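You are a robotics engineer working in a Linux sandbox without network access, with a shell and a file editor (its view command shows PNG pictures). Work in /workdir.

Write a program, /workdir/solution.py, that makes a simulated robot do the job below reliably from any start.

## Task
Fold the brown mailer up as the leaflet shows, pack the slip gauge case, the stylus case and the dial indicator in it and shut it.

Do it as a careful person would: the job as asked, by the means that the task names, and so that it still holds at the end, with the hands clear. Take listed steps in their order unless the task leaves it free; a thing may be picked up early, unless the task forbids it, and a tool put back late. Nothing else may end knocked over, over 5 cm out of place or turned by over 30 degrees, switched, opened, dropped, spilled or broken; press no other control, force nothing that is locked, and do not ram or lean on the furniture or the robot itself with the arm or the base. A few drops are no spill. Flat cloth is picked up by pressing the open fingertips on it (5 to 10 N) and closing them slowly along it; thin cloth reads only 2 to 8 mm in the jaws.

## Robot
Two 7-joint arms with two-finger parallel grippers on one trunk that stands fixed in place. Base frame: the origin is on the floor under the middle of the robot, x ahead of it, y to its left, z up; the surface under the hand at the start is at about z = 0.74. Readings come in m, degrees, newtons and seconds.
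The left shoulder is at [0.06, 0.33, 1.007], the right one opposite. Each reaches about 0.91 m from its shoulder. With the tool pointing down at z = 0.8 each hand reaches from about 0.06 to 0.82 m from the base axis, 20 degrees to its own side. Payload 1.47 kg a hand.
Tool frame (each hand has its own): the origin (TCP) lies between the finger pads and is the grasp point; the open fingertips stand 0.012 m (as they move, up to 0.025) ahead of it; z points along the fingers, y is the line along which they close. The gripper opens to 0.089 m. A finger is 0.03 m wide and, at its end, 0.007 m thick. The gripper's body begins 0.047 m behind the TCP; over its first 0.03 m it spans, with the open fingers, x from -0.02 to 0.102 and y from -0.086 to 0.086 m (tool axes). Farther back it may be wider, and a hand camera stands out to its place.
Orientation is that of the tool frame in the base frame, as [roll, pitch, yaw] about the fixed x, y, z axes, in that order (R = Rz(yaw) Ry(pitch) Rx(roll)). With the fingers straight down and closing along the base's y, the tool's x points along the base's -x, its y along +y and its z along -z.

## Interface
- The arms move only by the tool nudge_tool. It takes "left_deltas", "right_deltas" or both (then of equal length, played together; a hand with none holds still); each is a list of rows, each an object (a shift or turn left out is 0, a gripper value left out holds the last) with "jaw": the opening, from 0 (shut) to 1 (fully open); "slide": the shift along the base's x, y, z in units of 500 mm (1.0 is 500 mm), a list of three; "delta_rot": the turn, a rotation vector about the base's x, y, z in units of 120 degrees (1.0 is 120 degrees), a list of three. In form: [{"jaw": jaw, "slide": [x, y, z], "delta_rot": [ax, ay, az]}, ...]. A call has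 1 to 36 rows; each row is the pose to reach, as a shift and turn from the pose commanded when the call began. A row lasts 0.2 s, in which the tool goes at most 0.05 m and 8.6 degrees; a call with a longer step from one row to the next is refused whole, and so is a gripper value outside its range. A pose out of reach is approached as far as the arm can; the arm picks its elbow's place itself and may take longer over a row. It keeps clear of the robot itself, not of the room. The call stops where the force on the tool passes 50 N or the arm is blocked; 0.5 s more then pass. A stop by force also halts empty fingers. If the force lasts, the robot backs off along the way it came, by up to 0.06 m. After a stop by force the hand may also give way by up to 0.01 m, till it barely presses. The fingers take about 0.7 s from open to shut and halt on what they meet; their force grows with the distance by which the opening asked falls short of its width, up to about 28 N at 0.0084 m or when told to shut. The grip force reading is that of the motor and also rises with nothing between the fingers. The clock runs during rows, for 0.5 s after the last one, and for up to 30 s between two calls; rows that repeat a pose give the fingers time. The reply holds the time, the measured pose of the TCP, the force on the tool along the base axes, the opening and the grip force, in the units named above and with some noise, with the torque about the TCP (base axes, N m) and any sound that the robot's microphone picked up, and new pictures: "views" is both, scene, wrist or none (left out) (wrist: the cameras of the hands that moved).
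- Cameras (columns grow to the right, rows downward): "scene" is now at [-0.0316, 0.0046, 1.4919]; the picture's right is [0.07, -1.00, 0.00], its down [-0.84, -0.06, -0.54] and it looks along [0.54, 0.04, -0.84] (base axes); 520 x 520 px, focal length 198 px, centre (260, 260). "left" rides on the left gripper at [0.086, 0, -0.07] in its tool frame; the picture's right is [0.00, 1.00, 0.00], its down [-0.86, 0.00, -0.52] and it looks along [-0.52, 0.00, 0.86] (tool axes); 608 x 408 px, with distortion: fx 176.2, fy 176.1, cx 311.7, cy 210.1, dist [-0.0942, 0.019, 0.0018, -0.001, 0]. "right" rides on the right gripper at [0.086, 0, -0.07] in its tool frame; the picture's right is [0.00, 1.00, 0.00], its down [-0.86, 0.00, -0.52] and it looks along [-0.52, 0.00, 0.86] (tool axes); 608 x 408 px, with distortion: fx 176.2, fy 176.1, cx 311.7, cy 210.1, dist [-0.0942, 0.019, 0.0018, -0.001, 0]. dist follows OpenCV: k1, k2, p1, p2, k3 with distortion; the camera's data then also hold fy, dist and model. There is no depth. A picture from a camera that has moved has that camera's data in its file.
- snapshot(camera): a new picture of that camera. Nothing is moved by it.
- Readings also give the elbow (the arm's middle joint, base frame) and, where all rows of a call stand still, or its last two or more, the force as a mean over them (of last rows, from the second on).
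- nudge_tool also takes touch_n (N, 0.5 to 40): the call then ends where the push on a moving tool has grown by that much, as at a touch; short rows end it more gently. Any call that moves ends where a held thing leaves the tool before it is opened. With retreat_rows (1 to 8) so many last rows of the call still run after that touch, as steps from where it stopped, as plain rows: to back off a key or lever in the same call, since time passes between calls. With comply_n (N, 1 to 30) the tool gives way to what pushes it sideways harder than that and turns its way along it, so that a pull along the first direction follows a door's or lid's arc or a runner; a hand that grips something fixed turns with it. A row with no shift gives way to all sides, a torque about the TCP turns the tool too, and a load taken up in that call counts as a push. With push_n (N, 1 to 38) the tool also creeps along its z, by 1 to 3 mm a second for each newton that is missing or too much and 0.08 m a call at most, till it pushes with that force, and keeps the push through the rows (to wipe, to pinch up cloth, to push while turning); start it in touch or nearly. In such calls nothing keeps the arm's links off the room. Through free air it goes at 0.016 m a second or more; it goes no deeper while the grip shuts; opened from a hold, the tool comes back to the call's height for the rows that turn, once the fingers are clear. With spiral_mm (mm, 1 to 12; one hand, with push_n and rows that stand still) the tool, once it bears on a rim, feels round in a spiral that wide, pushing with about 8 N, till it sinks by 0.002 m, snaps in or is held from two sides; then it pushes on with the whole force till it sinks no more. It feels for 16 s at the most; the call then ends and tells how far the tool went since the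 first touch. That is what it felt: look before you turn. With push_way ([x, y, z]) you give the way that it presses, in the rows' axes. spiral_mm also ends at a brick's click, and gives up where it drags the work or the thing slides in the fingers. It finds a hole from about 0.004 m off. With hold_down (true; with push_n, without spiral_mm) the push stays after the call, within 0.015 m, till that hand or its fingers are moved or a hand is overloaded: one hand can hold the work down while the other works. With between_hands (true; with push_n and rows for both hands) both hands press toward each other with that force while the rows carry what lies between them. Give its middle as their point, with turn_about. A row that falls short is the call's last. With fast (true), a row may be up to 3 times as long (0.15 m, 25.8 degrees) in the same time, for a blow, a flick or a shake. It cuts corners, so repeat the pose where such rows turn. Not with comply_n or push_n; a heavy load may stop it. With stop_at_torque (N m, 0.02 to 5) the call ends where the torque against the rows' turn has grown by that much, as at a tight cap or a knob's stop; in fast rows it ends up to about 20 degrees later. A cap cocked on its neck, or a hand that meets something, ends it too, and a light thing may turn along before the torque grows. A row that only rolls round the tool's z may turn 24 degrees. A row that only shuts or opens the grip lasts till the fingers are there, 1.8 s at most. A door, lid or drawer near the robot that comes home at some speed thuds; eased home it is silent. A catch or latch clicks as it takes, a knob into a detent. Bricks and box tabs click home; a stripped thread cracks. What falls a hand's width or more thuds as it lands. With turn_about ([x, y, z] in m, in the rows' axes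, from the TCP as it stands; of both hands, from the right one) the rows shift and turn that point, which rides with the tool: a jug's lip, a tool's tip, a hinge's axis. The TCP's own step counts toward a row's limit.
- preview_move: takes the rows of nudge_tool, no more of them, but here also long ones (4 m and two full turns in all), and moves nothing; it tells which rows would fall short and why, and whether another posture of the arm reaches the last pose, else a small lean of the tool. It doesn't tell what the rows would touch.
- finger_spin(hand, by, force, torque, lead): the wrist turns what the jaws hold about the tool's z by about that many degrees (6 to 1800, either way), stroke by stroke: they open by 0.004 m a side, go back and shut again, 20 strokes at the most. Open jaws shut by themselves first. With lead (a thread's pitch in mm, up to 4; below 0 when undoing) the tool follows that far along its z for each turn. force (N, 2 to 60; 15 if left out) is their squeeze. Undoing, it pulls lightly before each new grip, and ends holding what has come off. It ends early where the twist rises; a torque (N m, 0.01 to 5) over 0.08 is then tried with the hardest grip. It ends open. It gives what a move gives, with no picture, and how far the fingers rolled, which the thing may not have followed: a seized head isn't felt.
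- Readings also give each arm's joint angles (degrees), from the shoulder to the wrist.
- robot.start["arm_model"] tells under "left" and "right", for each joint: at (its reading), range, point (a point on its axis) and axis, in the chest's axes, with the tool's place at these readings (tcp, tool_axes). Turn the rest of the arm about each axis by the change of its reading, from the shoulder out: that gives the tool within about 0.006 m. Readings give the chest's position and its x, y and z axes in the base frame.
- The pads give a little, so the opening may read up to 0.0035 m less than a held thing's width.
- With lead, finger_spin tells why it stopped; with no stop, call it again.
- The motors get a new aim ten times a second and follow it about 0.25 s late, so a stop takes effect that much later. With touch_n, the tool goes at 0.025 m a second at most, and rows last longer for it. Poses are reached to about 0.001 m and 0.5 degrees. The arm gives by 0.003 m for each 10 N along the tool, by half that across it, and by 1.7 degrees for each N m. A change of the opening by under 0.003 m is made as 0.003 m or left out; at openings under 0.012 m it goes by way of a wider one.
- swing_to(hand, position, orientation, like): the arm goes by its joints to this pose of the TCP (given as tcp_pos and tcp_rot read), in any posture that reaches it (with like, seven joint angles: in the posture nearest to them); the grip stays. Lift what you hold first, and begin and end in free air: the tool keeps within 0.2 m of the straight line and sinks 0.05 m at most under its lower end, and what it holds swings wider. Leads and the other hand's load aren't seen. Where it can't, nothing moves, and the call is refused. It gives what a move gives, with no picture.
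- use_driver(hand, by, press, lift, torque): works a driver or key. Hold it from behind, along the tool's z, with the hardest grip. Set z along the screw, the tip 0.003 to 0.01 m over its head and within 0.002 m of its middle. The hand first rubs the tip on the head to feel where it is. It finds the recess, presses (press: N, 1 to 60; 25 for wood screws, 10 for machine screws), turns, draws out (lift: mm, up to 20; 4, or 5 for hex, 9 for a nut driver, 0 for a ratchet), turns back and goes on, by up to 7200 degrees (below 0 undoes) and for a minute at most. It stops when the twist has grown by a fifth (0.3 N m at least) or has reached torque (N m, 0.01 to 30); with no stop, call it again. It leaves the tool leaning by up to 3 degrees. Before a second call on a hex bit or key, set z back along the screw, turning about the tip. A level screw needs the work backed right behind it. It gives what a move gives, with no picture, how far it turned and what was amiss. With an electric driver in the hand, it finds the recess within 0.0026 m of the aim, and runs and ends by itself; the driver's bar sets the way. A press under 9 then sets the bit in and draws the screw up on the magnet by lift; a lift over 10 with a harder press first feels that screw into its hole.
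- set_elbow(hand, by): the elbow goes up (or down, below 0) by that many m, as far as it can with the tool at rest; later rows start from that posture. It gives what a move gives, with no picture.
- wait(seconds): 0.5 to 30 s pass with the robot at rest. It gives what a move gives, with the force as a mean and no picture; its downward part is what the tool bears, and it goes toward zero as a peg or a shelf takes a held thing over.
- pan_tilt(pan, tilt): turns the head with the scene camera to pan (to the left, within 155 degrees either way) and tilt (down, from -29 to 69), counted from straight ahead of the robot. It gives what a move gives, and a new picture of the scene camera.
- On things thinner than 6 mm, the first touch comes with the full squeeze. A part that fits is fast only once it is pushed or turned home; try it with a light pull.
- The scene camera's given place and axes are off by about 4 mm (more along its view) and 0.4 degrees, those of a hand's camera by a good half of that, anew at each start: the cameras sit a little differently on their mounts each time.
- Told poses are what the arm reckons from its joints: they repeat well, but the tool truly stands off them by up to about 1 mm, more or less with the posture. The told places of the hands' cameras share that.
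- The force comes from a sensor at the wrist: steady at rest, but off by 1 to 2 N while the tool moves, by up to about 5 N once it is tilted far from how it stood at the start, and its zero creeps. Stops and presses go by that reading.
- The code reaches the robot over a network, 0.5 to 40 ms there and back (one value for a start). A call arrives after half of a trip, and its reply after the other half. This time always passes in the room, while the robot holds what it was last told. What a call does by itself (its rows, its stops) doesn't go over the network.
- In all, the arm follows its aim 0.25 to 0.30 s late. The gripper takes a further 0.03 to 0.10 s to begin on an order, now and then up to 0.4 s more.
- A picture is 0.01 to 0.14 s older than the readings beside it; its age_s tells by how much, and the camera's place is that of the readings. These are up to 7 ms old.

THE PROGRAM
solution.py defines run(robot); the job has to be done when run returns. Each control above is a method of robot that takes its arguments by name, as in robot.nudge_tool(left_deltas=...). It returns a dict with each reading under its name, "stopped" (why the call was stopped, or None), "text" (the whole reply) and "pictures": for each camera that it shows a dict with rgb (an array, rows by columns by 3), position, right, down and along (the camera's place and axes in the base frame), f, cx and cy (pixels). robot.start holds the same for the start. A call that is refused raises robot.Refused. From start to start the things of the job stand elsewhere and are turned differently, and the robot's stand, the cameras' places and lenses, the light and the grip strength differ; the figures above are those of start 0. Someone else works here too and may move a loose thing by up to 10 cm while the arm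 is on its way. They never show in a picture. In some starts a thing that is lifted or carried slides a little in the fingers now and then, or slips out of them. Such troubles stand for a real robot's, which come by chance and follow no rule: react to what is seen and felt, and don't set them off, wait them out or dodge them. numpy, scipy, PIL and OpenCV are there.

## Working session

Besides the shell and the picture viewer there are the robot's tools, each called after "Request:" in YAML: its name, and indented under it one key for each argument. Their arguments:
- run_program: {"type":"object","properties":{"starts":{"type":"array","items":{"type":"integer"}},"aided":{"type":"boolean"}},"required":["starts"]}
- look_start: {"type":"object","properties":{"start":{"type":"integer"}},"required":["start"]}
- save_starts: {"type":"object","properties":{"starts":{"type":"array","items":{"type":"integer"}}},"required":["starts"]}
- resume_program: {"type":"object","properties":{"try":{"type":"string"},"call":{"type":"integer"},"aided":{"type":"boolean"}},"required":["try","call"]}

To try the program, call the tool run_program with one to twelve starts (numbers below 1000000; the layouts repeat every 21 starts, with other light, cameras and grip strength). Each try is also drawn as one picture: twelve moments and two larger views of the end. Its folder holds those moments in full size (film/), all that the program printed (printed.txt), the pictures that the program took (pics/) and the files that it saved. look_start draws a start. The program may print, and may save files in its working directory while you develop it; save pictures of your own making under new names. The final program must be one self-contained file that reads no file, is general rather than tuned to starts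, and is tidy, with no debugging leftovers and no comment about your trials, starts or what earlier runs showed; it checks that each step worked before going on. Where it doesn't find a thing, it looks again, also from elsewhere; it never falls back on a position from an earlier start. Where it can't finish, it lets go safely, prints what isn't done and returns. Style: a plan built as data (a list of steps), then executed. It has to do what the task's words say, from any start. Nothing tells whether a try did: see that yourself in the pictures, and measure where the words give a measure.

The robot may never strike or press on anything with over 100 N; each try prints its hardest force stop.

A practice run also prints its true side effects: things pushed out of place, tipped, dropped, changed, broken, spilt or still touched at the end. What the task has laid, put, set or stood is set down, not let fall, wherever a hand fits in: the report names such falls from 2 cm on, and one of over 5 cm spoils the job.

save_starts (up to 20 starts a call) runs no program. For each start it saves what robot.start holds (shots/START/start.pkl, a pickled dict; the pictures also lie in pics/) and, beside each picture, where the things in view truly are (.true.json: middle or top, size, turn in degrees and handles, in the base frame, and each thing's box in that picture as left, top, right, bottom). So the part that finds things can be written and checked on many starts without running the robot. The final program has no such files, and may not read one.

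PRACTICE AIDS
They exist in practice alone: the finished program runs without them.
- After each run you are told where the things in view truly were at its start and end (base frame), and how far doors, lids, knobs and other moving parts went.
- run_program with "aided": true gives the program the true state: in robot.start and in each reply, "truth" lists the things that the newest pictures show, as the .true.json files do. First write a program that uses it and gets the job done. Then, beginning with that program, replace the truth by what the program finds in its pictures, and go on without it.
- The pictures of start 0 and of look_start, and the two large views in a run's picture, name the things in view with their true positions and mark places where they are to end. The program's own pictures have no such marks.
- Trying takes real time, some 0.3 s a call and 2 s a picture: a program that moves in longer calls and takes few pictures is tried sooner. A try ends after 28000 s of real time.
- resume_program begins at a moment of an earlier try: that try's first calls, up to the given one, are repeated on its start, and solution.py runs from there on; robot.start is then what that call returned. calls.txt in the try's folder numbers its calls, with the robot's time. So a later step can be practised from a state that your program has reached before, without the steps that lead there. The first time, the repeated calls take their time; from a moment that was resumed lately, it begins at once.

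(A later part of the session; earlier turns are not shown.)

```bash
        return [View(self.robot.snapshot(camera=camera)['pictures'][camera], camera, self.casts, self.mounts) for camera in cameras]

    def calibrate(self, views, place):
        """Fits the mounts of the hand cameras to views of the flat blank; gives its place, or None if they disagree."""
        def shape(values):
            self.mounts.update(zip(HANDS, values[3:].reshape(2, 6)))
            return mailer_parts(values[:3], {})
        values, _ = fit(views, shape, [*place, *np.zeros(12)], [10, 10, 4, *([2.5] * 3 + [0.3] * 3) * 2], reaches=(10, 6, 3, 2, 1.5))
        if all(agree > 4 * against for agree, against in (view.votes(shape(values), CARD_EDGE) for view in views)):
            return values[:3]
        shape(np.zeros(15))
        return None
'''
open('/workdir/src/d_vision.py','w').write(s)
EOF
cat > e_job.py <<'EOF'


# ---------------------------------------------------------------- the job

SQUARE = -90.0
PIVOT = np.array([0., 30, 0])
SLIP = 0.6
ELBOW_ROOM = rectangle(-380, 390, -190, 150), rectangle(0, 390, 150, 285)
LOOKOUTS = ((420, 220, 330), (560, 330, 300), (380, 420, 280), (600, 150, 330))
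PACKING_LEAN = 10
LID_TILT = 55


class Job:
    def __init__(self, robot):
        self.arms, self.eyes = Arms(robot), Eyes(robot)
        self.place = self.site = self.chart = None
        self.folds = {name: 0 for name in PANELS}
        self.lying = {}
        self.packed = []

    # -------- moving in the mailer's frame

    @property
    def axes(self):
        return turn(UP, self.place[2])

    def at(self, tip, R, opening=0., on=np.eye(4)):
        """The point that puts the fingertips there, in the mailer's frame as moved by on."""
        T = lying(self.place) @ on
        R = T[:3, :3] @ R
        return carry(T, tip) - R[:, 2] * tips_ahead(opening), R, opening

    def panel(self, name, **folds):
        return folded({**self.folds, **{key.replace('_', ' '): angle for key, angle in folds.items()}})[name]

    def tip(self, hand):
        p, R = self.arms.pose(hand)
        return carry(np.linalg.inv(lying(self.place)), p + R[:, 2] * tips_ahead(self.arms.opening(hand)))

    def shifted(self, hand, by, jaw=None):
        return self.arms.goal[hand][0] + self.axes @ np.asarray(by, float), None, jaw

    def moved(self, hand, T):
        p, R = self.arms.goal[hand]
        return carry(T, p), T[:3, :3] @ R, None

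    def go(self, hand, *points, **options):
        return self.arms.move({hand: points}, **options)

    def press(self, hand, force, way=-UP, rows=5, **options):
        self.go(hand, *[STAY] * rows, push_n=force, push_way=(self.axes @ unit(way)).tolist(), **options)

    def hold_down(self, hand, spot, R, force=22):
        low = CARD + 15 * abs(R[2, 0]) + 4 * abs(R[2, 1])
        self.go(hand, self.at([*spot, low + 30], R), self.at([*spot, low + 2], R))
        self.go(hand, self.at([*spot, low - 5], R), touch_n=3, step=1.4)
        self.press(hand, force, hold_down=True, rows=3)

    def lift(self, *hands, by=45):
        self.arms.move({hand: [self.shifted(hand, by * UP), STAY] for hand in hands})
        self.arms.sync(*hands)

    def vantage(self, hand):
        return self.at([SIDE[hand] * 145, -60, 180], from_front(0) @ turn(UP, 15 * SIDE[hand]), FULL)

    def recentre(self, hand):
        """Draws the mailer, which that hand holds, to the work place."""
        self.go(hand, self.moved(hand, lying(self.site) @ np.linalg.inv(lying(self.place))), step=15)
        self.place = self.site.copy()

    # -------- looking

    def parts(self):
        return mailer_parts(self.place, self.folds)

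    def locate(self, views, free=()):
        """Finds the mailer and the angles of the free folds in the views; tells whether they bear that out."""
        def shape(values):
            return mailer_parts(values[:3], {**self.folds, **dict(zip(free, values[3:]))})

        def guesses():
            angles = [self.folds[name] for name in free]
            if self.place is not None:
                yield [[*self.place, *angles]]
                yield [[*self.place, angle, *angles[1:]] for angle in range(0, 100, 15) if free]
                yield [[*place, *angles] for place in search_mailer(views, self.folds, self.place, (125, 125, 40))]
            yield [[*place, *angles] for place in search_mailer(views, self.folds, (560, -40, 0), (200, 275, 180))]
        for group in filter(None, guesses()):
            fits = [fit(views, shape, guess, [12, 12, 5] + [8] * len(free)) for guess in group]
            values, doubt = max(fits, key=lambda found: merit(views, shape(found[0])))
            agree, against = votes(views, shape(values))
            dbg('  fit', len(group), values.round(1), doubt.round(1), agree, against)  #D
            if agree > 50 and agree > 3.5 * against and doubt[:3].max() < 2:
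                self.place = np.array([*values[:2], wrapped(values[2])])
                self.folds.update(zip(free, values[3:]))
                return True
        return False

    def look(self, *hands, free=()):
        """Looks at the mailer from above with these hands, and again from higher up if it isn't found."""
        self.arms.move({hand: [self.vantage(hand), STAY] for hand in hands})
        views = self.eyes.views(*hands)
        if not self.locate(views, free):
            self.arms.move({hand: [self.shifted(hand, [SIDE[hand] * 60, -30, 110]), STAY] for hand in hands})
            views = self.eyes.views('scene', *hands)
            require(self.locate(views, free), 'the mailer is not to be seen in the state that it should be in')
        st(self, 'looked', look=True)  #D
        return views

    def note_items(self, views, names):
        """Notes where these things lie; gives those that the views don't show."""
        found = {name: find_item(views, ITEMS[name], self.parts()) for name in names}
        self.lying.update({name: place for name, place in found.items() if place is not None})
        dbg('  items', {n[:4]: None if p is None else p.round() for n, p in found.items()})  #D
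        return [name for name, place in found.items() if place is None]

    def lookout(self, hand, x, y, height):
        return np.array([x, -SIDE[hand] * y, TABLE + height]), turn(UP, -15 * SIDE[hand]) @ DOWN, FULL

    def seek(self, name):
        for lookout in LOOKOUTS:
            self.arms.move({hand: [self.shifted(hand, [0, 0, max(0, 280 - self.tip(hand)[2])]), self.lookout(hand, *lookout), STAY]
                            for hand in HANDS})
            if not self.note_items(self.eyes.views('scene', *HANDS), [name]):
                return
        raise Trouble(f'the {name} is not to be seen')

    def survey(self):
        """Finds the blank, the things to pack and a work place that is clear of the leaflet."""
        views = [View(picture, camera, self.eyes.casts, self.eyes.mounts) for camera, picture in self.arms.robot.start['pictures'].items()]
        for hand in HANDS:
            self.arms.swing(hand, 'elbow up', self.lookout(hand, *LOOKOUTS[0])[1])
        for lookout in LOOKOUTS:
            self.arms.move({hand: [self.lookout(hand, *lookout), STAY] for hand in HANDS})
            fresh = self.eyes.views('scene', *HANDS)
            views += fresh
            if self.locate(fresh):
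                break
        require(self.place is not None, 'the blank is not to be seen')
        st(self, 'surveyed', look=True)  #D
        for name in self.note_items(fresh, ITEMS):
            self.seek(name)
        self.chart = Chart(views)
        self.chart.add(self.parts() + [ITEMS[name].parts(place)[0] for name, place in self.lying.items()])
        needed = at_height(np.vstack([filling(rectangle(-420, 420, -60, 155), 15), filling(rectangle(-170, 170, 155, 260), 15),
                                      filling(rectangle(-105, 105, 260, 330), 15)]), 0)
        sites = [np.array([x, y, SQUARE]) for x in range(460, 531, 5) for y in range(-120, 41, 10) if x > self.chart.front + 75]
        require(sites, 'the table is too far away')
        self.site = min(sites, key=lambda site: length((site[:2] - (495, -10)) * (1, 0.6))
                        + 20 * (~self.chart.free(carry(lying(site), needed))).sum())
        dbg('site', self.site, self.chart.front, (~self.chart.free(carry(lying(self.site), needed))).sum())  #D

    # -------- making room and sliding the blank to the work place

    def route(self):
        """The places through which the blank slides to the work place, the way round that keeps clear of the leaflet."""
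        start, end = (carry(lying(place), PIVOT)[:2] for place in (self.place, self.site))
        short = wrapped(self.site[2] - self.place[2])
        routes = []
        for by in [short] + [short - np.sign(short) * 360] * (abs(short) > 120):
            shares = np.linspace(0, 1, 25)
            yaws = self.place[2] + by * shares
            routes.append(np.array([[*(start + (end - start) * share - (turn(UP, yaw) @ PIVOT)[:2]), yaw] for share, yaw in zip(shares, yaws)]))

        def hindrances(route):
            specks = np.vstack([part for place in route for part in mailer_parts(place, {}, SPECKS)])
            return (~self.chart.free(specks[specks[:, 0] > self.chart.front + 10])).sum() + 0.2 * np.ptp(route[:, 2])
        return min(routes, key=hindrances)

    def taken(self):
        """Points of the table that the blank or the hands are going to sweep."""
        room = at_height(np.vstack([filling(zone, 25) for zone in ELBOW_ROOM]), 0)
        swept = [part for place in self.route()[::2] for part in mailer_parts(place, {}, SPECKS)]
        return np.vstack([carry(lying(self.site), room), *swept])[:, :2]

    def in_the_way(self, name, taken):
        item = ITEMS[name]
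        outline = np.vstack([item.outline, [item.stem, 0]])
        corners = carry(lying(self.lying[name]), at_height(outline, 0))[:, :2]
        return np.linalg.norm(corners[:, None] - taken, axis=2).min() < 20

    def park(self, name, taken):
        """Sets the thing down at the nearest spot that is out of the way."""
        spots = lattice(np.arange(max(self.chart.front + 60, 380), 720, 15), np.arange(self.chart.right + 50, self.chart.left - 50, 10))
        around = at_height(filling(rectangle(-20, 110, -40, 40), 20), 0)
        others = [place[:2] for other, place in self.lying.items() if other != name]
        spots = [spot for spot in spots if (np.abs(taken - spot) / (85, 60)).max(1).min() > 1
                 and all((np.abs(spot - other) / (115, 95)).max() > 1 for other in others)
                 and self.chart.free(around + [*spot, 0]).all()]
        require(spots, f'there is no room to put the {name} aside')
        spot = min(spots, key=lambda spot: length(spot - self.lying[name][:2]) + 0.5 * length(spot - (520, 0)))
        hand, flipped = self.pick(name)
        place = np.array([*spot, 180 * flipped])
        self.go(hand, self.shifted(hand, 26 * UP), self.grip(name, (*spot, 0), 26), self.grip(name, (*spot, 0), 7), step=30)
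        self.set_down(hand, name, self.grip(name, (*spot, 0), -4), 8)
        self.lying[name] = place
        self.lift(hand, by=70)
        st(self, 'parked')  #D

    def stroke(self):
        """Slides the blank a part of its way under two fingertips, which go further than it does."""
        route = self.route()
        start, end = (carry(lying(place), PIVOT) for place in (route[0], route[-1]))
        by = route[-1, 2] - route[0, 2]
        share = 1 / np.ceil(max(abs(by) / 48, length(end - start) / 70)) / SLIP
        shift, by = (end - start) * share, by * share

        def fingertip(hand, part, height):
            s = SIDE[hand]
            R = aim([0, s * sin(8), -cos(8)], [-cos(20), s * sin(20), 0])
            spot = start + shift * (part - 0.5 * (1 - SLIP)) + turn(UP, by * (part - 0.5)) @ [0, -s * 115, CARD + height]
            return spot - R[:, 2] * tips_ahead(0), R, 0
        parts = np.linspace(0, 1, 2 + int((length(shift) + 2 * abs(by)) / 12))[1:]
        push = dict(push_n=4, push_way=(-UP).tolist())
        self.arms.move({hand: [fingertip(hand, 0, 70), fingertip(hand, 0, 3)] for hand in HANDS})
        self.arms.move({hand: [STAY] * 3 for hand in HANDS}, **push)
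        self.arms.move({hand: [(self.arms.goal[hand][0] + fingertip(hand, part, 0)[0] - fingertip(hand, 0, 0)[0], None, None) for part in parts]
                        for hand in HANDS}, **push)
        st(self, 'stroked', True)  #D
        self.lift(*HANDS, by=40)
        centre, yaw = start + shift * SLIP, self.place[2] + by * SLIP
        self.place = np.array([*(centre - turn(UP, yaw) @ PIVOT)[:2], yaw])

    def make_room(self):
        """Puts aside what is in the way and slides the blank to the work place, looking again after each move."""
        for _ in range(16):
            taken = self.taken()
            blocking = [name for name in ITEMS if self.in_the_way(name, taken)]
            if blocking:
                try:
                    self.park(max(blocking, key=lambda name: abs(self.lying[name][1])), taken)
                except Dropped:
                    self.let_go()
            elif length(self.place[:2] - self.site[:2]) > 20 or abs(wrapped(self.place[2] - SQUARE)) > 6:
                self.stroke()
            else:
                return
            self.arms.move({hand: [self.lookout(hand, 470, 230, 240), STAY] for hand in HANDS})
            views = self.eyes.views(*HANDS)
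            require(self.locate(views) or self.locate(self.eyes.views('scene', *HANDS)), 'the blank is not to be seen')
            st(self, 'seen', look=True)  #D
            self.note_items(views, ITEMS)
        raise Trouble('the blank does not come to the work place')

    def calibrate(self):
        """Learns how the hand cameras sit, from views of the blank with each hand turned two ways."""
        for _ in range(3):
            views = self.look(*HANDS)
            for hand in HANDS:
                s, other = SIDE[hand], OTHER[hand]
                self.arms.move({hand: [self.at([s * 10, 30, 170], aim(-UP, [-s, 0.3, 0]), FULL), STAY, STAY],
                                other: [self.at([-s * 300, -40, 200], from_front(0), FULL)]})
                views += self.eyes.views(hand)
                if hand == HANDS[0]:
                    self.arms.move({hand: [self.vantage(hand)]})
            place = self.eyes.calibrate(views, self.place)
            dbg('mounts', self.eyes.mounts, place)  #D
            if place is not None:
                self.place = place
                st(self, 'calibrated', look=True)  #D
                return
            self.make_room()
        raise Trouble('the views of the blank do not agree')

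    # -------- the front and back walls

    def raise_front_wall(self):
        """Buckles the front wall up by its edge while the floor is held down, and bends it well past upright."""
        x, spot, forward = -30, (-15, 42), np.array([0., 1, 0])
        R, hold = from_front(0), aim([-0.6 * sin(25), -0.8 * sin(25), -cos(25)], [-0.9, 0.4, 0])
        edge = np.array([x, -HALF_Y - WALL, 0.4])

        def arc(angle):
            return np.array([0, -WALL * cos(angle), WALL * sin(angle)])

        def behind(angle):
            if angle < 90:
                return self.at([x, -HALF_Y - 15 - MID - WALL * cos(angle), np.interp(angle, (35, 90), (14, 45))], R)
            leaning = from_front(np.interp(angle, (100, 140), (0, 15)))
            return self.at(carry(self.panel('front wall', front_wall=angle), [x, -HALF_Y - 46, 0]) + 15 * leaning[:, 0], leaning)
        for _ in range(3):
            self.arms.move({'right': [self.at([60, 50, 110], hold), self.at([*spot, 50], hold)],
                            'left': [self.at(edge + [-70, -30, 110], R), self.at(edge - 24 * forward + 50 * UP, R)]})
            st(self, 'ready', True)  #D
            self.hold_down('right', spot, hold)
            if self.folds['front wall'] < 20:
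                self.go('left', self.at(edge - 20 * forward + 3 * UP, R), self.at(edge - 19 * forward + UP, R), self.at(edge - 18 * forward, R))
                self.go('left', self.at(edge - 8 * forward, R), touch_n=2, step=1.4)
                self.press('left', 13, forward)
                st(self, 'push')  #D
                for first, last in ((0, 12), (12, 27), (27, 45), (45, 66)):
                    self.go('left', *[self.shifted('left', arc(angle) - arc(first)) for angle in np.linspace(first, last, 5)[1:]],
                            push_n=13, push_way=(self.axes @ -unit(arc((first + last) / 2 - 5))).tolist())
                st(self, 'arc')  #D
                self.go('left', self.shifted('left', [0, -20, -4]), self.shifted('left', [0, -42, -6]), STAY, step=12)
                self.arms.sync('left')
                self.place[:2] += (self.axes @ (self.tip('right') - [*spot, 0]))[:2]
            self.go('left', self.at(edge - 18 * forward + 14 * UP, R), *[behind(angle) for angle in np.linspace(35, 137, 11)])
            st(self, 'over')  #D
            self.go('left', *[behind(angle) for angle in (120, 100, 80, 60)], self.at([x, -125, 95], R), step=25)
            self.lift('right', by=70)
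            self.folds['front wall'] = 66
            self.look(*HANDS, free=['front wall'])
            if self.folds['front wall'] > 52:
                return
        raise Trouble('the front wall does not stay up')

    def wall_pinch(self, hand, depth, opening):
        s = SIDE[hand]
        R = aim([-s * sin(20), cos(20), 0], [-s * cos(20), -sin(20), 0])
        return self.at([s * 35, -HALF_Y - WALL + depth, MID], R, opening, self.panel('front wall'))

    def take_front_wall(self, hand, angle=None):
        """Pinches the front wall, sets it to that angle and draws the mailer to the work place."""
        for _ in range(3):
            self.go(hand, self.wall_pinch(hand, -40, 30), self.wall_pinch(hand, 28, 30))
            self.go(hand, self.wall_pinch(hand, 28, 0))
            st(self, 'pinched', True)  #D
            if 1.5 < self.arms.opening(hand) < 6:
                self.place, self.folds['front wall'] = self.site.copy(), angle or self.folds['front wall']
                self.go(hand, self.wall_pinch(hand, 28, 0), step=15)
                st(self, 'brought', True)  #D
                return
            self.leave_front_wall(hand)
            self.look(hand, free=['front wall'])
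        raise Trouble('the front wall is not between the fingers')

    def leave_front_wall(self, hand, angle=None):
        self.folds['front wall'] = angle or self.folds['front wall']
        self.go(hand, self.wall_pinch(hand, 28, 0), *[self.wall_pinch(hand, 28, 30)] * 3, self.wall_pinch(hand, -30, 30))

    def tilted(self, hand, angle):
        """The point at which that hand has rolled the mailer onto the edge on its own side."""
        s = SIDE[hand]
        return self.moved(hand, about(carry(lying(self.place), [s * HALF_X, 0, 0]), self.axes @ [0, s, 0], angle))

    def raise_back_wall(self):
        """Gets a finger under the lid and bends the back wall well past upright while the blank is held down."""
        def behind(angle):
            R = from_side(1, np.interp(angle, (12, 32), (66, 88)))
            on = self.panel('back wall', back_wall=angle)
            face = on[:3, 2]
            return self.at(carry(on, [100, HALF_Y + 145, 0]) - R[:, 0] * 15 * np.clip(face[2] * 4, -1, 1) - R[:, 1] * 5 * np.sign(face @ R[:, 1]), R)
        low = from_side(1, 66)
        for _ in range(3):
            if self.folds['back wall'] < 25:
                self.go('right', self.at([220, 60, 150], from_side(1, 30)))
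                self.take_front_wall('left')
                self.go('right', self.at([200, 205, 80], low), self.at([170, 205, 18], low))
                st(self, 'beside', True)  #D
                self.go('left', self.tilted('left', 12))
                self.go('right', self.at([100, 205, 18], low))
                st(self, 'under')  #D
                self.leave_front_wall('left')
                self.go('left', self.at([-30, -10, 90], from_side(-1, 10)))
                self.hold_down('left', (-30, -10), from_side(-1, 10))
                st(self, 'hold', True)  #D
                self.go('right', *[behind(angle) for angle in (15, 25, 35, 45, 55, 64, 73, 82, 90, 80, 70, 60, 50, 38)])
                st(self, 'eased')  #D
                self.lift('left', by=100)
            else:
                p, R, _ = behind(self.folds['back wall'] - 20)
                self.go('right', self.at([260, 0, 170], from_side(1, 40)), (p + self.axes @ [110, 0, 0], R, 0), (p, R, 0))
            self.go('left', self.at([-187, -10, 100], from_side(-1, 42)))
            self.hold_down('left', (-187, -10), from_side(-1, 42), 28)
            st(self, 'hold', True)  #D
            self.go('right', *[behind(angle) for angle in (*range(55, 136, 10), 141, 146, 150)])
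            st(self, 'bent', True)  #D
            self.arms.wait(7)
            self.go('right', *[behind(angle) for angle in np.linspace(140, 70, 10)])
            self.go('right', self.shifted('right', [110, 10, 0]), self.at([240, 0, 170], from_side(1, 45)))
            self.lift('left', by=100)
            self.folds['back wall'] = 78
            self.look(*HANDS, free=['back wall', 'front wall'])
            if self.folds['back wall'] > 68:
                return
        raise Trouble('the back wall does not stay up')

    # -------- the ears

    def fold_ear(self, hand, wall):
        """Pushes the ear in from behind, then squeezes it flat against its wall so that it springs back to square."""
        s, w = SIDE[hand], {'front': -1, 'back': 1}[wall]
        on = folded({f'{wall} wall': 89})[f'{wall} wall']
        R = aim([-s * sin(68), -w * cos(68), 0], [-s * cos(68), w * sin(68), 0])

        def fingers(out, inner, outer):
            return self.at([s * (EAR_CREASE + out), w * (HALF_Y + 32), MID + (inner + outer) / 2], R, inner - outer, on)
        start = (85, -28, -28)
        self.go(hand, *[fingers(*row) for row in [start] + ramp(
            start, (1, 45, -28, -28), (2, 45, 0, 0), (1, 41, 13, 13), (1, 32, 25, 25), (3, 20, 33, 33),
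            (3, 18, 38, -24), (1, 18, 38, -24), (2, -7, 38, -24), (3, -7, 38, -1.5))])
        st(self, 'backed', True)  #D
        self.go(hand, *[fingers(*row) for row in ramp((-7, 38, -1.5), (2, -25, 36, -1.5), (6, -25, 4.5, -1.5), (6, -25, 4.5, -1.5))])
        st(self, 'squeezed')  #D
        self.go(hand, *[fingers(*row) for row in ramp((-25, 4.5, -1.5), (6, -25, 36, -1.5), (2, -7, 38, -1.5), (2, 30, 38, -5), (2, 85, 38, -5))])
        self.folds[f'{hand} {wall} ear'] = 93

    def fold_ears(self, hand):
        """Folds both ears on that side while the other hand holds the front wall upright."""
        holder, walls = OTHER[hand], ['front', 'back']
        self.go(hand, self.at([SIDE[hand] * 230, -60, 140], from_side(SIDE[hand], 35)))
        self.take_front_wall(holder, 88)
        for _ in range(3):
            for wall in walls:
                self.fold_ear(hand, wall)
            self.go(hand, self.at([SIDE[hand] * 210, -20, 130], from_side(SIDE[hand], 45)))
            views = self.look(hand, free=['back wall'])
            walls = [wall for wall in walls if self.standing_out(views, f'{hand} {wall} ear')]
            if not walls:
                return
        raise Trouble(f'the {hand} ears do not stay in')

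    def standing_out(self, views, name):
        """Tells whether the views show that flap unfolded rather than at the angle that it should have."""
        merits = [merit(views, mailer_parts(self.place, {**self.folds, name: angle})) for angle in (self.folds[name], 45, 25, 5)]
        dbg('  merits', name, merits)  #D
        return max(merits[1:]) > merits[0] + 10

    def change_hands(self):
        self.leave_front_wall('left', 68)
        self.look(*HANDS, free=['front wall', 'back wall'])

    def square_up(self):
        """Pinches the two left ears together and pushes them down, which sets both walls upright."""
        R = from_front(18)

        def pinch(angle, opening, above=0):
            return self.at(np.array([-EAR_CREASE, 3, 12]) - R[:, 2] * above, R, opening, about([0, HALF_Y, MID], [1, 0, 0], angle - 90))
        rest = self.folds['back wall']
        self.go('left', pinch(rest, 30, 90), pinch(rest, 30))
        st(self, 'astride', True)  #D
        self.go('left', pinch(rest, 0))
        require(1.5 < self.arms.opening('left') < 8, 'the left ears are not between the fingers')
        self.go('left', *[pinch(angle, 0) for angle in np.linspace(rest, 94, 6)[1:]])
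        st(self, 'stroked')  #D
        self.go('right', *[(None, None, 30)] * 3, self.wall_pinch('right', -30, 30))
        self.folds.update({'front wall': 91, 'back wall': 90})
        for _ in range(3):
            self.press('left', 22, rows=6)
            st(self, 'pressed')  #D
            self.press('left', 1, rows=8)
            st(self, 'relaxed')  #D
            self.look('right', free=['back wall'])
            if self.folds['back wall'] > 86:
                self.recentre('left')
                return
        raise Trouble('the walls do not come upright')

    # -------- the side walls

    def side_pinch(self, hand, x, z, lean, opening):
        """The point that puts the inner fingertip x out from the middle and z up."""
        s = SIDE[hand]
        R = aim([-s * sin(lean), 0, -cos(lean)], [0, -1, 0])
        return self.at([s * (x + opening / 2 * cos(lean)), -25, z - opening / 2 * sin(lean)], R, opening)

    def roll_side(self, hand):
        """Raises the side wall, rolls it over the ears and snaps it in, while the other hand holds the box."""
        holder = OTHER[hand]

        def pinch(*values):
            return self.side_pinch(hand, *values)

        def rising(angle, r=116):
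            return pinch(HALF_X + r * cos(angle) + 7 * sin(angle), MID + r * sin(angle) - 7 * cos(angle), np.interp(angle, (6, 25), (42, 60)), 0)

        def rolling(angle, opening=None):
            reach = np.interp(angle, (110, 150), (38, 47))
            crease, r = (HALF_X, reach + 6.7) if angle < 90 else (91.6, reach)
            x, z = crease - r * sin(angle) + MID * cos(angle), MID + WALL + r * cos(angle) + MID * sin(angle)
            lean = np.interp(angle, (0, 90, 130, 155), (60, 45, 20, -3))
            return pinch(x, z, lean, opening or max(np.interp(angle, (0, 60, 70), (60, 66, 0)), (100.3 - x) / cos(lean)))

        def closing(x, z, lean):
            return pinch(x, z, lean, (100.3 - 38 * sin(lean) - x) / cos(lean))
        self.arms.swing(hand, 'elbow out', pinch(255, 70, 40, 0)[1])
        self.go(hand, pinch(265, 150, 40, 0), pinch(255, 50, 40, 0), pinch(250, 8, 40, 0))
        st(self, 'beside', True)  #D
        level = (*self.arms.goal[holder], None)
        self.go(holder, self.tilted(holder, 9))
        self.go(hand, pinch(218, 6, 40, 0), pinch(214, 20, 42, 0))
        self.go(holder, level)
        st(self, 'level')  #D
        self.go(hand, *[rising(angle) for angle in np.linspace(14, 50, 5)], *[rising(*row) for row in ramp((50, 116), (5, 90, 110))])
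        st(self, 'risen', True)  #D
        self.go(hand, *[rolling(0, opening) for opening in range(10, 61, 10)], *[rolling(angle) for angle in np.linspace(10, 110, 15)])
        st(self, 'roll110')  #D
        self.go(hand, *[rolling(angle) for angle in np.linspace(117, 155, 7)], closing(66, 17, -5), closing(61, 8, -8))
        st(self, 'deep', True)  #D
        self.go(hand, *[closing(*row) for row in ramp((61, 8, -8), (4, 73, 8.5, -8), (6, 83, 9.5, -5), (4, 91, 10, 0))], *[(None, None, 0)] * 2)
        st(self, 'closed')  #D
        require(6 < self.arms.opening(hand) < 14, f'the {hand} wall does not fold down inside')
        self.folds.update({f'{hand} outer wall': 90, f'{hand} wall top': 93, f'{hand} inner wall': 86})

    def seat_tabs(self, hand):
        """Presses on top of the side wall till its tabs click home."""
        s, R = SIDE[hand], from_front(0)
        self.go(hand, *[(None, None, 26)] * 2, self.at([s * 95, -20, 85], R, 26))
        for y, force in ((-20, 24), (15, 30), (-30, 30)):
            self.go(hand, self.at([s * 95, y, 85], R), STAY, self.at([s * 95, y, 72], R))
            self.press(hand, force, rows=6)
            st(self, 'pressed')  #D
            self.lift(hand, by=35)
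            if self.arms.clicks >= 2 * sum(self.folds[f'{side} outer wall'] > 0 for side in HANDS):
                return
        raise Trouble(f'the tabs of the {hand} wall do not click home')

    def take_side(self, hand):
        self.go(hand, self.side_pinch(hand, 82, 90, 0, 26), self.side_pinch(hand, 82, 35, 0, 26), (None, None, 0))
        st(self, 'side held', True)  #D
        require(6 < self.arms.opening(hand) < 14, f'the {hand} wall is not between the fingers')

    def leave_side(self, hand):
        self.go(hand, *[(None, None, 24)] * 2, self.shifted(hand, [0, -25 * (self.tip(hand)[2] < 20), 85]))

    # -------- packing

    def grip(self, name, place, above=0, opening=0):
        """The point for a grip across the thing, as it lies at that place, from the side opposite its x."""
        R = turn(UP, place[2]) @ aim([sin(PACKING_LEAN), 0, -cos(PACKING_LEAN)], [-1, 0, 0])
        return np.array([*place[:2], TABLE + 5 + above]) + R[:, 2] * (2 - tips_ahead(ITEMS[name].width)), R, opening

    def pick(self, name):
        """Takes the thing from the table; gives the hand, and whether the thing's x points to the camera."""
        item = ITEMS[name]
        wide = min(FULL, item.width + 26)
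        for _ in range(6):
            place = self.lying[name]
            hand = 'left' if place[1] > self.site[1] else 'right'
            s = SIDE[hand]
            yaw = -s * ((-s * place[2] + 12) % 180 - 12)
            over = self.grip(name, (*place[:2], yaw), 70, FULL)
            self.go(hand, *self.detour(hand, over), over, STAY)
            seen = fit_item(self.eyes.views(hand), item, place)
            dbg('  hover', name, place.round(), None if seen is None else seen.round(1), truth_item(self, name), self.arms.joints(hand).round())  #D
            if seen is None:
                self.seek(name)
                continue
            self.lying[name] = seen
            yaw += wrapped(seen[2] - yaw, 180)
            if length(seen[:2] - place[:2]) > 25 or -s * yaw < -25:
                continue
            self.go(hand, self.grip(name, (*seen[:2], yaw), 40, wide), self.grip(name, (*seen[:2], yaw), 17, wide))
            if self.go(hand, self.grip(name, (*seen[:2], yaw), 0, wide), touch_n=4, step=5):
                self.go(hand, (None, None, 0))
                st(self, 'gripped')  #D
                if abs(self.arms.opening(hand) - item.width) < 6:
                    self.arms.carried = {hand: item.width}
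                    return hand, abs(wrapped(seen[2] - yaw)) > 90
            self.go(hand, *[(None, None, wide)] * 2, self.shifted(hand, 60 * UP))
        raise Trouble(f'the {name} does not come into the fingers')

    def detour(self, hand, point):
        """Points that take the hand high enough over the table, and round the standing lid, to that point."""
        height = max(self.arms.goal[hand][0][2], TABLE + 110)
        points = [self.arms.goal[hand][0], point[0]]
        if self.folds['back wall'] and max(p[0] for p in points) > self.place[0]:
            points.insert(1, carry(lying(self.place), [SIDE[hand] * 280, -30, 0]))
        return [(np.array([*p[:2], height]), None, None) for p in points[:-1]] + [(np.array([*point[0][:2], max(point[0][2], TABLE + 110)]), *point[1:])]

    def set_down(self, hand, name, lowest, slack):
        """Lowers the thing till it bears, and opens the fingers by slack."""
        self.go(hand, lowest, touch_n=3, step=2.5)
        st(self, 'set')  #D
        self.arms.carried = {}
        self.go(hand, *[(None, None, ITEMS[name].width + slack)] * 3)

    def pack(self, name):
        """Sets the thing down in the middle part of the box, then pushes it aside to leave room for the next."""
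        item = ITEMS[name]
        for _ in range(4):
            hand = 'left' if self.lying[name][1] > self.site[1] else 'right'
            self.look(hand)
            try:
                hand, flipped = self.pick(name)
                s, y = SIDE[hand], 4 + (0 if not item.stem else 5 if flipped else -9)

                def held(x, y, above, lean=0):
                    p, R, _ = self.grip(name, (*carry(lying(self.place), [x, y, 0])[:2], self.place[2] - SQUARE), above)
                    T = about(p + R[:, 2] * 20, self.axes[:, 1], lean)
                    return carry(T, p), T[:3, :3] @ R, None
                beside = [held(s * 280, -30, 28)] * (self.lying[name][0] > self.place[0])
                self.go(hand, self.shifted(hand, 28 * UP), *beside, held(s * 170, -15, 28), held(s * 160, -15, 84),
                        held(item.berth, -10, 84, item.lean), held(item.berth, y, 65, item.lean), held(item.berth, y, 26, item.lean), step=30)
                st(self, 'inside', True)  #D
                self.set_down(hand, name, held(item.berth, y, -1, item.lean), 7)
            except Dropped:
                self.let_go()
                self.seek(name)
                continue
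            del self.lying[name]
            if item.shove:
                R, side = from_front(PACKING_LEAN), item.berth - item.width / 2 - 15
                self.go(hand, self.shifted(hand, 22 * UP), self.at([side, y, 32], R), STAY, self.at([side, y, 11], R))
                self.go(hand, self.at([item.shove - item.width / 2 - 8, y, 11], R), step=7)
                st(self, 'shoved')  #D
                self.go(hand, self.shifted(hand, [-4, 0, 3]))
            self.go(hand, self.shifted(hand, [0, -15, 90]))
            self.packed.append(name)
            dbg('  packed', name, truth_item(self, name, True))  #D
            return
        raise Trouble(f'the {name} keeps slipping out of the fingers')

    # -------- the lid

    def centre_box(self):
        self.look(*HANDS, free=['lid'])
        if length(self.place[:2] - self.site[:2]) > 15 or abs(self.place[2] - SQUARE) > 4:
            self.take_side('left')
            self.recentre('left')
            self.leave_side('left')
            self.look(*HANDS, free=['lid'])

    def wing_pinch(self, hand, wing, lid, opening, above=0, lead=0):
        s = SIDE[hand]
        on = folded({'back wall': 89, 'lid': lid, f'{hand} wing': wing})[f'{hand} wing']
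        return self.at([s * (WING_CREASE + 30), LID_CREASE + 80 + above, MID], aim([0, -1, 0], [s * cos(lead), 0, sin(lead)]), opening, on)

    def fold_wings(self):
        """Pinches both wings from above, folds them in and tilts the lid by them till they are between the side walls."""
        lead = 50

        def go(*rows):
            self.arms.move({hand: [self.wing_pinch(hand, *row) for row in rows] for hand in HANDS})
        for hand in HANDS:
            self.arms.swing(hand, 'over the wing', self.wing_pinch(hand, 0, 0, 66, 0, lead)[1])
        bite = [(angle, 0, CARD + 1 + 30 * sin(lead - angle) / cos(lead - angle), 0, lead - angle) for angle in np.linspace(0, lead, 9)]
        go((0, 0, 66, 130, lead), (0, 0, 66, 45, lead))
        st(self, 'over', True)  #D
        go((0, 0, 66, 0, lead), (0, 0, 52, 0, lead), *bite[:4])
        go(*bite[4:], (lead, 0, 0))
        st(self, 'pinched')  #D
        require(all(1.5 < self.arms.opening(hand) < 6 for hand in HANDS), 'the wings are not between the fingers')
        go(*ramp((lead, 0, 0), (6, 96, 0, 0), (3, 96, 0, 0), (4, 96, 28, 0), (2, 91, 42, 0), (2, 91, LID_TILT, 0)))
        st(self, 'tilted', True)  #D
        self.folds.update({'lid': LID_TILT, 'left wing': 89, 'right wing': 89})

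    def leave_wing(self, hand):
        self.go(hand, *[self.wing_pinch(hand, 89, LID_TILT, 16)] * 3, self.wing_pinch(hand, 89, LID_TILT, 16, 45))
        self.go(hand, self.shifted(hand, [SIDE[hand] * 70, 20, 70]))

    def tuck_pinch(self, lid, tuck, opening, out=0):
        on = folded({'back wall': 89, 'lid': lid, 'tuck': tuck})['tuck']
        return self.at([58 + out, TUCK_CREASE + 36, MID], aim([-1, 0, 0], [0, -1, 0]), opening, on)

    def take_tuck(self):
        """The right hand goes from its wing to the tuck flap, so that the lid is held all the time."""
        self.leave_wing('right')
        self.arms.swing('right', 'level', self.tuck_pinch(LID_TILT, 0, 40)[1])
        self.go('right', self.tuck_pinch(LID_TILT, 0, 40, 120), self.tuck_pinch(LID_TILT, 0, 40))
        st(self, 'astride', True)  #D
        self.go('right', self.tuck_pinch(LID_TILT, 0, 0))
        require(1.5 < self.arms.opening('right') < 6, 'the tuck flap is not between the fingers')
        self.leave_wing('left')

    def straddle(self, lid, tuck, on_lid, on_tuck, gap=0, back=0):
        """The point with one fingertip on the lid and one on the tuck flap, that far from the crease between them."""
        moved = folded({'back wall': 89, 'lid': lid, 'tuck': tuck})
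        top = carry(moved['lid'], [-25, TUCK_CREASE - on_lid, 0])
        front = carry(moved['tuck'], [-25, TUCK_CREASE + on_tuck, -gap])
        return self.at((top + front) / 2 + np.array([0, -0.3, 1]) * back, aim(np.cross(top - front, [1, 0, 0]), [-1, 0, 0]), length(top - front))

    def fold_tuck(self):
        """The right hand creases the tuck flap and leaves it, with the lid, in the fork of the left hand."""
        lid = LID_TILT
        self.arms.swing('left', 'camera out', self.straddle(lid, 0, 45, 30, 3)[1])
        self.go('left', *[self.straddle(lid, 0, 45, 30, 3, back) for back in (70, 10, 0)])
        st(self, 'straddled', True)  #D
        for angles in ([*np.linspace(8, 88, 11), 88, 88, 88], np.linspace(80, 40, 6)):
            self.arms.move({'right': [self.tuck_pinch(lid, angle, 0) for angle in angles],
                            'left': [self.straddle(lid + 2, angle, 45, 32, 4) for angle in angles]})
            st(self, 'folded', True)  #D
        self.go('right', *[self.tuck_pinch(lid + 1, 40, 24)] * 3)
        self.go('right', self.tuck_pinch(lid + 1, 40, 24, 70))

    def shut(self):
        """While the right hand holds the box, the left one guides the tuck flap in and presses the lid home."""
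        def on_lid(angle, lean, opening):
            tip = carry(folded({'back wall': 89, 'lid': angle})['lid'], [-25, TUCK_CREASE - 48, 0])
            return self.at(tip - np.array([0, cos(lean), sin(lean)]) * opening / 2, aim([0, sin(lean), -cos(lean)], [-1, 0, 0]), opening)
        hold = aim([-sin(68), 0, -cos(68)], [0, 1, 0])
        self.go('right', self.at([130, 10, 100], hold), self.at([115, 10, 84], hold), self.at([94.5, 10, 77], hold))
        self.press('right', 15, rows=3, hold_down=True)
        st(self, 'held', True)  #D
        self.go('left', *[self.straddle(*row) for row in ramp((LID_TILT + 2, 40, 45, 32), (10, LID_TILT, 130, 50, 42))])
        st(self, 'tucked', True)  #D
        self.go('left', *[self.straddle(*row) for row in ramp((LID_TILT, 130, 50, 42), (5, 69, 126, 50, 40))])
        st(self, 'entered', True)  #D
        self.go('left', *[on_lid(*row) for row in ramp((70, 25, 44), (2, 70, 18, 64), (4, 73, -10, 70))])
        st(self, 'turned', True)  #D
        self.go('left', *[on_lid(angle, -10, 70) for angle in (78, 83, 88)])
        self.press('left', 10, rows=15)
        st(self, 'pressed')  #D
        self.lift('right', by=80)
        self.lift('left', by=80)
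        self.folds.update({'lid': 91, 'tuck': 89})
        self.arms.move({hand: [self.shifted(hand, [SIDE[hand] * 90, -20, 60]), STAY] for hand in HANDS})
        require(self.locate(self.eyes.views('scene', *HANDS), ['lid']) and self.folds['lid'] > 85, 'the lid does not stay shut')
        st(self, 'end', look=True)  #D

    def let_go(self):
        """Sets down what a hand carries, opens the fingers a little and takes both hands up and out of the way."""
        for hand in list(self.arms.carried):
            self.arms.carried = {}
            self.go(hand, self.shifted(hand, -max(self.tip(hand)[2] - 3, 0) * UP), touch_n=3, step=5)
        self.arms.sync(*HANDS)
        self.arms.move({hand: [(None, None, min(FULL, self.arms.opening(hand) + 16))] * 3 for hand in HANDS})
        self.arms.move({hand: [(self.arms.goal[hand][0] + UP * max(0, TABLE + 200 - self.arms.goal[hand][0][2]), None, None)] for hand in HANDS})
        self.arms.sync(*HANDS)


PLAN = [
    ('find the blank and the things to pack', Job.survey),
    ('make room and slide the blank to the work place', Job.make_room),
    ('calibrate the hand cameras', Job.calibrate),
    ('fold the front wall up', Job.raise_front_wall),
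    ('fold the back wall up', Job.raise_back_wall),
    ('fold the right ears in', Job.fold_ears, 'right'),
    ('let go of the front wall', Job.change_hands),
    ('fold the left ears in', Job.fold_ears, 'left'),
    ('set the walls square', Job.square_up),
    ('roll the right wall over its ears', Job.roll_side, 'right'),
    ('click the right tabs home', Job.seat_tabs, 'right'),
    ('take hold of the right wall', Job.take_side, 'right'),
    ('let go of the left ears', Job.leave_side, 'left'),
    ('roll the left wall over its ears', Job.roll_side, 'left'),
    ('click the left tabs home', Job.seat_tabs, 'left'),
    ('let go of the right wall', Job.leave_side, 'right'),
    *[(f'pack the {name}', Job.pack, name) for name in ITEMS],
    ('set the box straight', Job.centre_box),
    ('fold the wings in', Job.fold_wings),
    ('take hold of the tuck flap', Job.take_tuck),
    ('fold the tuck flap', Job.fold_tuck),
    ('shut the lid', Job.shut),
]
EOF
cat > f_run.py <<'EOF'


def run(robot):
    job = Job(robot)
    for index, (words, step, *arguments) in enumerate(PLAN):
        if skip(job, index, words): continue  #D
        try:
            step(job, *arguments)
        except (Trouble, robot.Refused) as trouble:
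            failed(job)  #D
            print(f'Could not {words}: {trouble}.')
            print('Not done:', '; '.join(later[0] for later in PLAN[index:]) + '.')
            try:
                job.let_go()
            except (Trouble, robot.Refused) as further:
                print(f'Could not take the hands away: {further}.')
            return
    print('The mailer is folded, packed and shut.')
EOF
python3 - <<'EOF'
s=open('/workdir/src/b_model.py').read()
s=s.replace('''its edge they fall through three levels. Its berth is its X in the box.
''','''its edge they fall through three levels. It is set down in the box at the X of its
    berth, with the hand leaning by lean, and then pushed on to the X of shove.
''')
s=s.replace("berth, stem=0):","berth, shove=0, lean=0, stem=0):").replace("self.berth, self.stem, self.top = berth, stem, heights[1]","self.berth, self.shove, self.lean, self.stem, self.top = berth, shove, lean, stem, heights[1]")
s=s.replace("(0.3, 0.2, -0.4), 52)","(0.3, 0.2, -0.4), berth=24, shove=55)").replace("(0.2, 1.3, 0.1), 0)","(0.2, 1.3, 0.1), berth=0, shove=17)").replace("-52, stem=50","berth=-35, lean=7, stem=50")
open('/workdir/src/b_model.py','w').write(s)
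EOF
cat > z_dev.py <<'EOF'


# ---- development only
import time, pickle, base64, zlib, traceback
np.set_printoptions(precision=2, suppress=True, linewidth=200)
_LOG = open('log.txt', 'w'); _T0 = time.time(); _TRUTH = {}; _CALLS = [0]
RESUME = None
STOP_AT = None
def dbg(*a):
    _LOG.write(' '.join(str(x) for x in a) + '\n'); _LOG.flush()
def _things(rep):
    return {x['name']: x for x in rep.get('truth') or []}
class Spy:
    def __init__(s, robot):
        s._r = robot; s.Refused = robot.Refused; s.start = dict(robot.start); s.truth = _things(robot.start)
        if RESUME: s.start.update(RESUME['model']); _CALLS[0] = RESUME['call']
    def __getattr__(s, name):
        def call(**k):
            _CALLS[0] += 1
            r = getattr(s._r, name)(**k)
            if r.get('truth'): s.truth = _things(r); _TRUTH.update(s.truth)
            if name == 'snapshot' and r.get('truth'): open('truths.txt', 'a').write(repr((_CALLS[0], k['camera'], r['truth'])) + '\n')
            return r
        return call
def truth_item(j, name, inbox=False):
    t = j.arms.robot.truth.get(name)
    if not t: return None
    c = np.array(t['centre']) * 1000; yaw = t['yaw']
    if ITEMS[name].stem: c = c + [-13 * sin(yaw), 13 * cos(yaw), 0]; yaw -= 90
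    if inbox: return carry(np.linalg.inv(lying(j.place)), c).round(), round(wrapped(yaw - j.place[2])), t['tilt']
    return np.array([*c[:2], wrapped(yaw)]).round()
def st(j, tag, q=False, look=False):
    a = j.arms; rep = a.last; th = a.robot.truth; m = th.get('brown mailer')
    ab = lambda n: ''.join(w[0] for w in n.split()[2:]) if 'lid' != n[13:] else 'lid'
    f = lambda v, d=0: ','.join(f'{x:.{d}f}' for x in v)
    out = [] if look else [f"{h[0].upper()}({f(j.tip(h))})F({f(j.axes.T @ a.force(h))})w{a.opening(h):.0f}" + (f"q[{f(a.joints(h))}]" if q else '') for h in HANDS]
    if look: out = [f"P({f(j.place, 1)})", ' '.join(f"{k}~{j.folds[k]:.0f}" for k in ('front wall', 'back wall', 'lid') if j.folds[k])]
    box = f"B({f(carry(np.linalg.inv(lying(j.place)), np.array(m['centre']) * 1000), look)};{wrapped(m['yaw'] - j.place[2]):.0f})" + (f"t{m['tilt']}" if m['tilt'] else '') if m else ''
    known = lambda n, t: abs(t['now'] - j.folds.get(n[13:].replace('lid wing', 'wing').replace('tuck flap', 'tuck'), 0)) < 2.5 and not (look and n[13:] in ('front wall', 'back wall') and t['now'] > 3)
    heard = ' '.join(l for l in rep['text'].split('\n') if l.startswith('heard'))
    dbg(f"{tag} t{rep['t']:.0f}", *out, box, ' '.join(f"{ab(n)}={t['now']:.0f}" for n, t in sorted(th.items()) if 'now' in t and not known(n, t)), heard)
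def skip(j, index, words):
    if RESUME and index < RESUME['index']: return True
    if RESUME and index == RESUME['index']:
        s = RESUME['job']
        for k in ('place', 'site', 'folds', 'lying', 'packed'): setattr(j, k, s[k])
        if s['chart']: j.chart = Chart.__new__(Chart); j.chart.__dict__.update(s['chart'])
        j.eyes.casts.update(s['casts']); j.eyes.mounts.update(s['mounts']); j.arms.goal = s['goal']; j.arms.clicks = s['clicks']; j.arms.last = {**s['last'], **j.arms.last}
    if STOP_AT is not None and index >= STOP_AT: return True
    s = {k: getattr(j, k) for k in ('place', 'site', 'folds', 'lying', 'packed')}
    s.update(chart=j.chart and j.chart.__dict__, casts=j.eyes.casts, mounts=j.eyes.mounts, goal=j.arms.goal, clicks=j.arms.clicks, last={k: v for k, v in j.arms.last.items() if k not in ('pictures', 'truth')})
    state = dict(index=index, call=_CALLS[0], job=s, model={k: j.arms.robot.start[k] for k in ('arm_model', 'chest axes', 'chest position')})
    open('states.txt', 'a').write(f"{index} {_CALLS[0]} {base64.b64encode(zlib.compress(pickle.dumps(state))).decode()}\n")
    dbg(f"== {index} {words} call {_CALLS[0]} t{j.arms.last['t']:.0f} real {time.time() - _T0:.0f}")
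    return False
def failed(j):
    dbg('FAILED', traceback.format_exc()[-700:])
    if j.place is not None: st(j, 'failed', True)
    j.eyes.views('scene', *HANDS)
_run = run
def run(robot):
    try: _run(Spy(robot))
    except Exception: dbg(traceback.format_exc()[-1500:]); raise
    dbg('END real', round(time.time() - _T0))
EOF
cat > mk.sh <<'EOF'
#!/bin/bash
# mk.sh            dev build;   mk.sh RUN INDEX [STOP]  resume build;   mk.sh final
cd /workdir/src
if [ "$1" = final ]; then cat [a-f]_*.py | grep -v '#D$' > ../solution.py
else cat [a-f]_*.py z_dev.py > ../solution.py
 if [ -n "$2" ]; then l=$(grep -h "^$2 " ../runs/$1*/states.txt | tail -1); echo "RESUME = pickle.loads(zlib.decompress(base64.b64decode('$(echo $l | cut -d' ' -f3)')))" >> ../solution.py; echo "resume $(basename ../runs/$1*) call $(echo $l | cut -d' ' -f2)"; fi
 [ -n "$3" ] && echo "STOP_AT = $3" >> ../solution.py
fi
python3 -m py_compile ../solution.py && rm -rf ../__pycache__; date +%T
EOF
chmod +x mk.sh; ./mk.sh
```

```text
11:43:28
```

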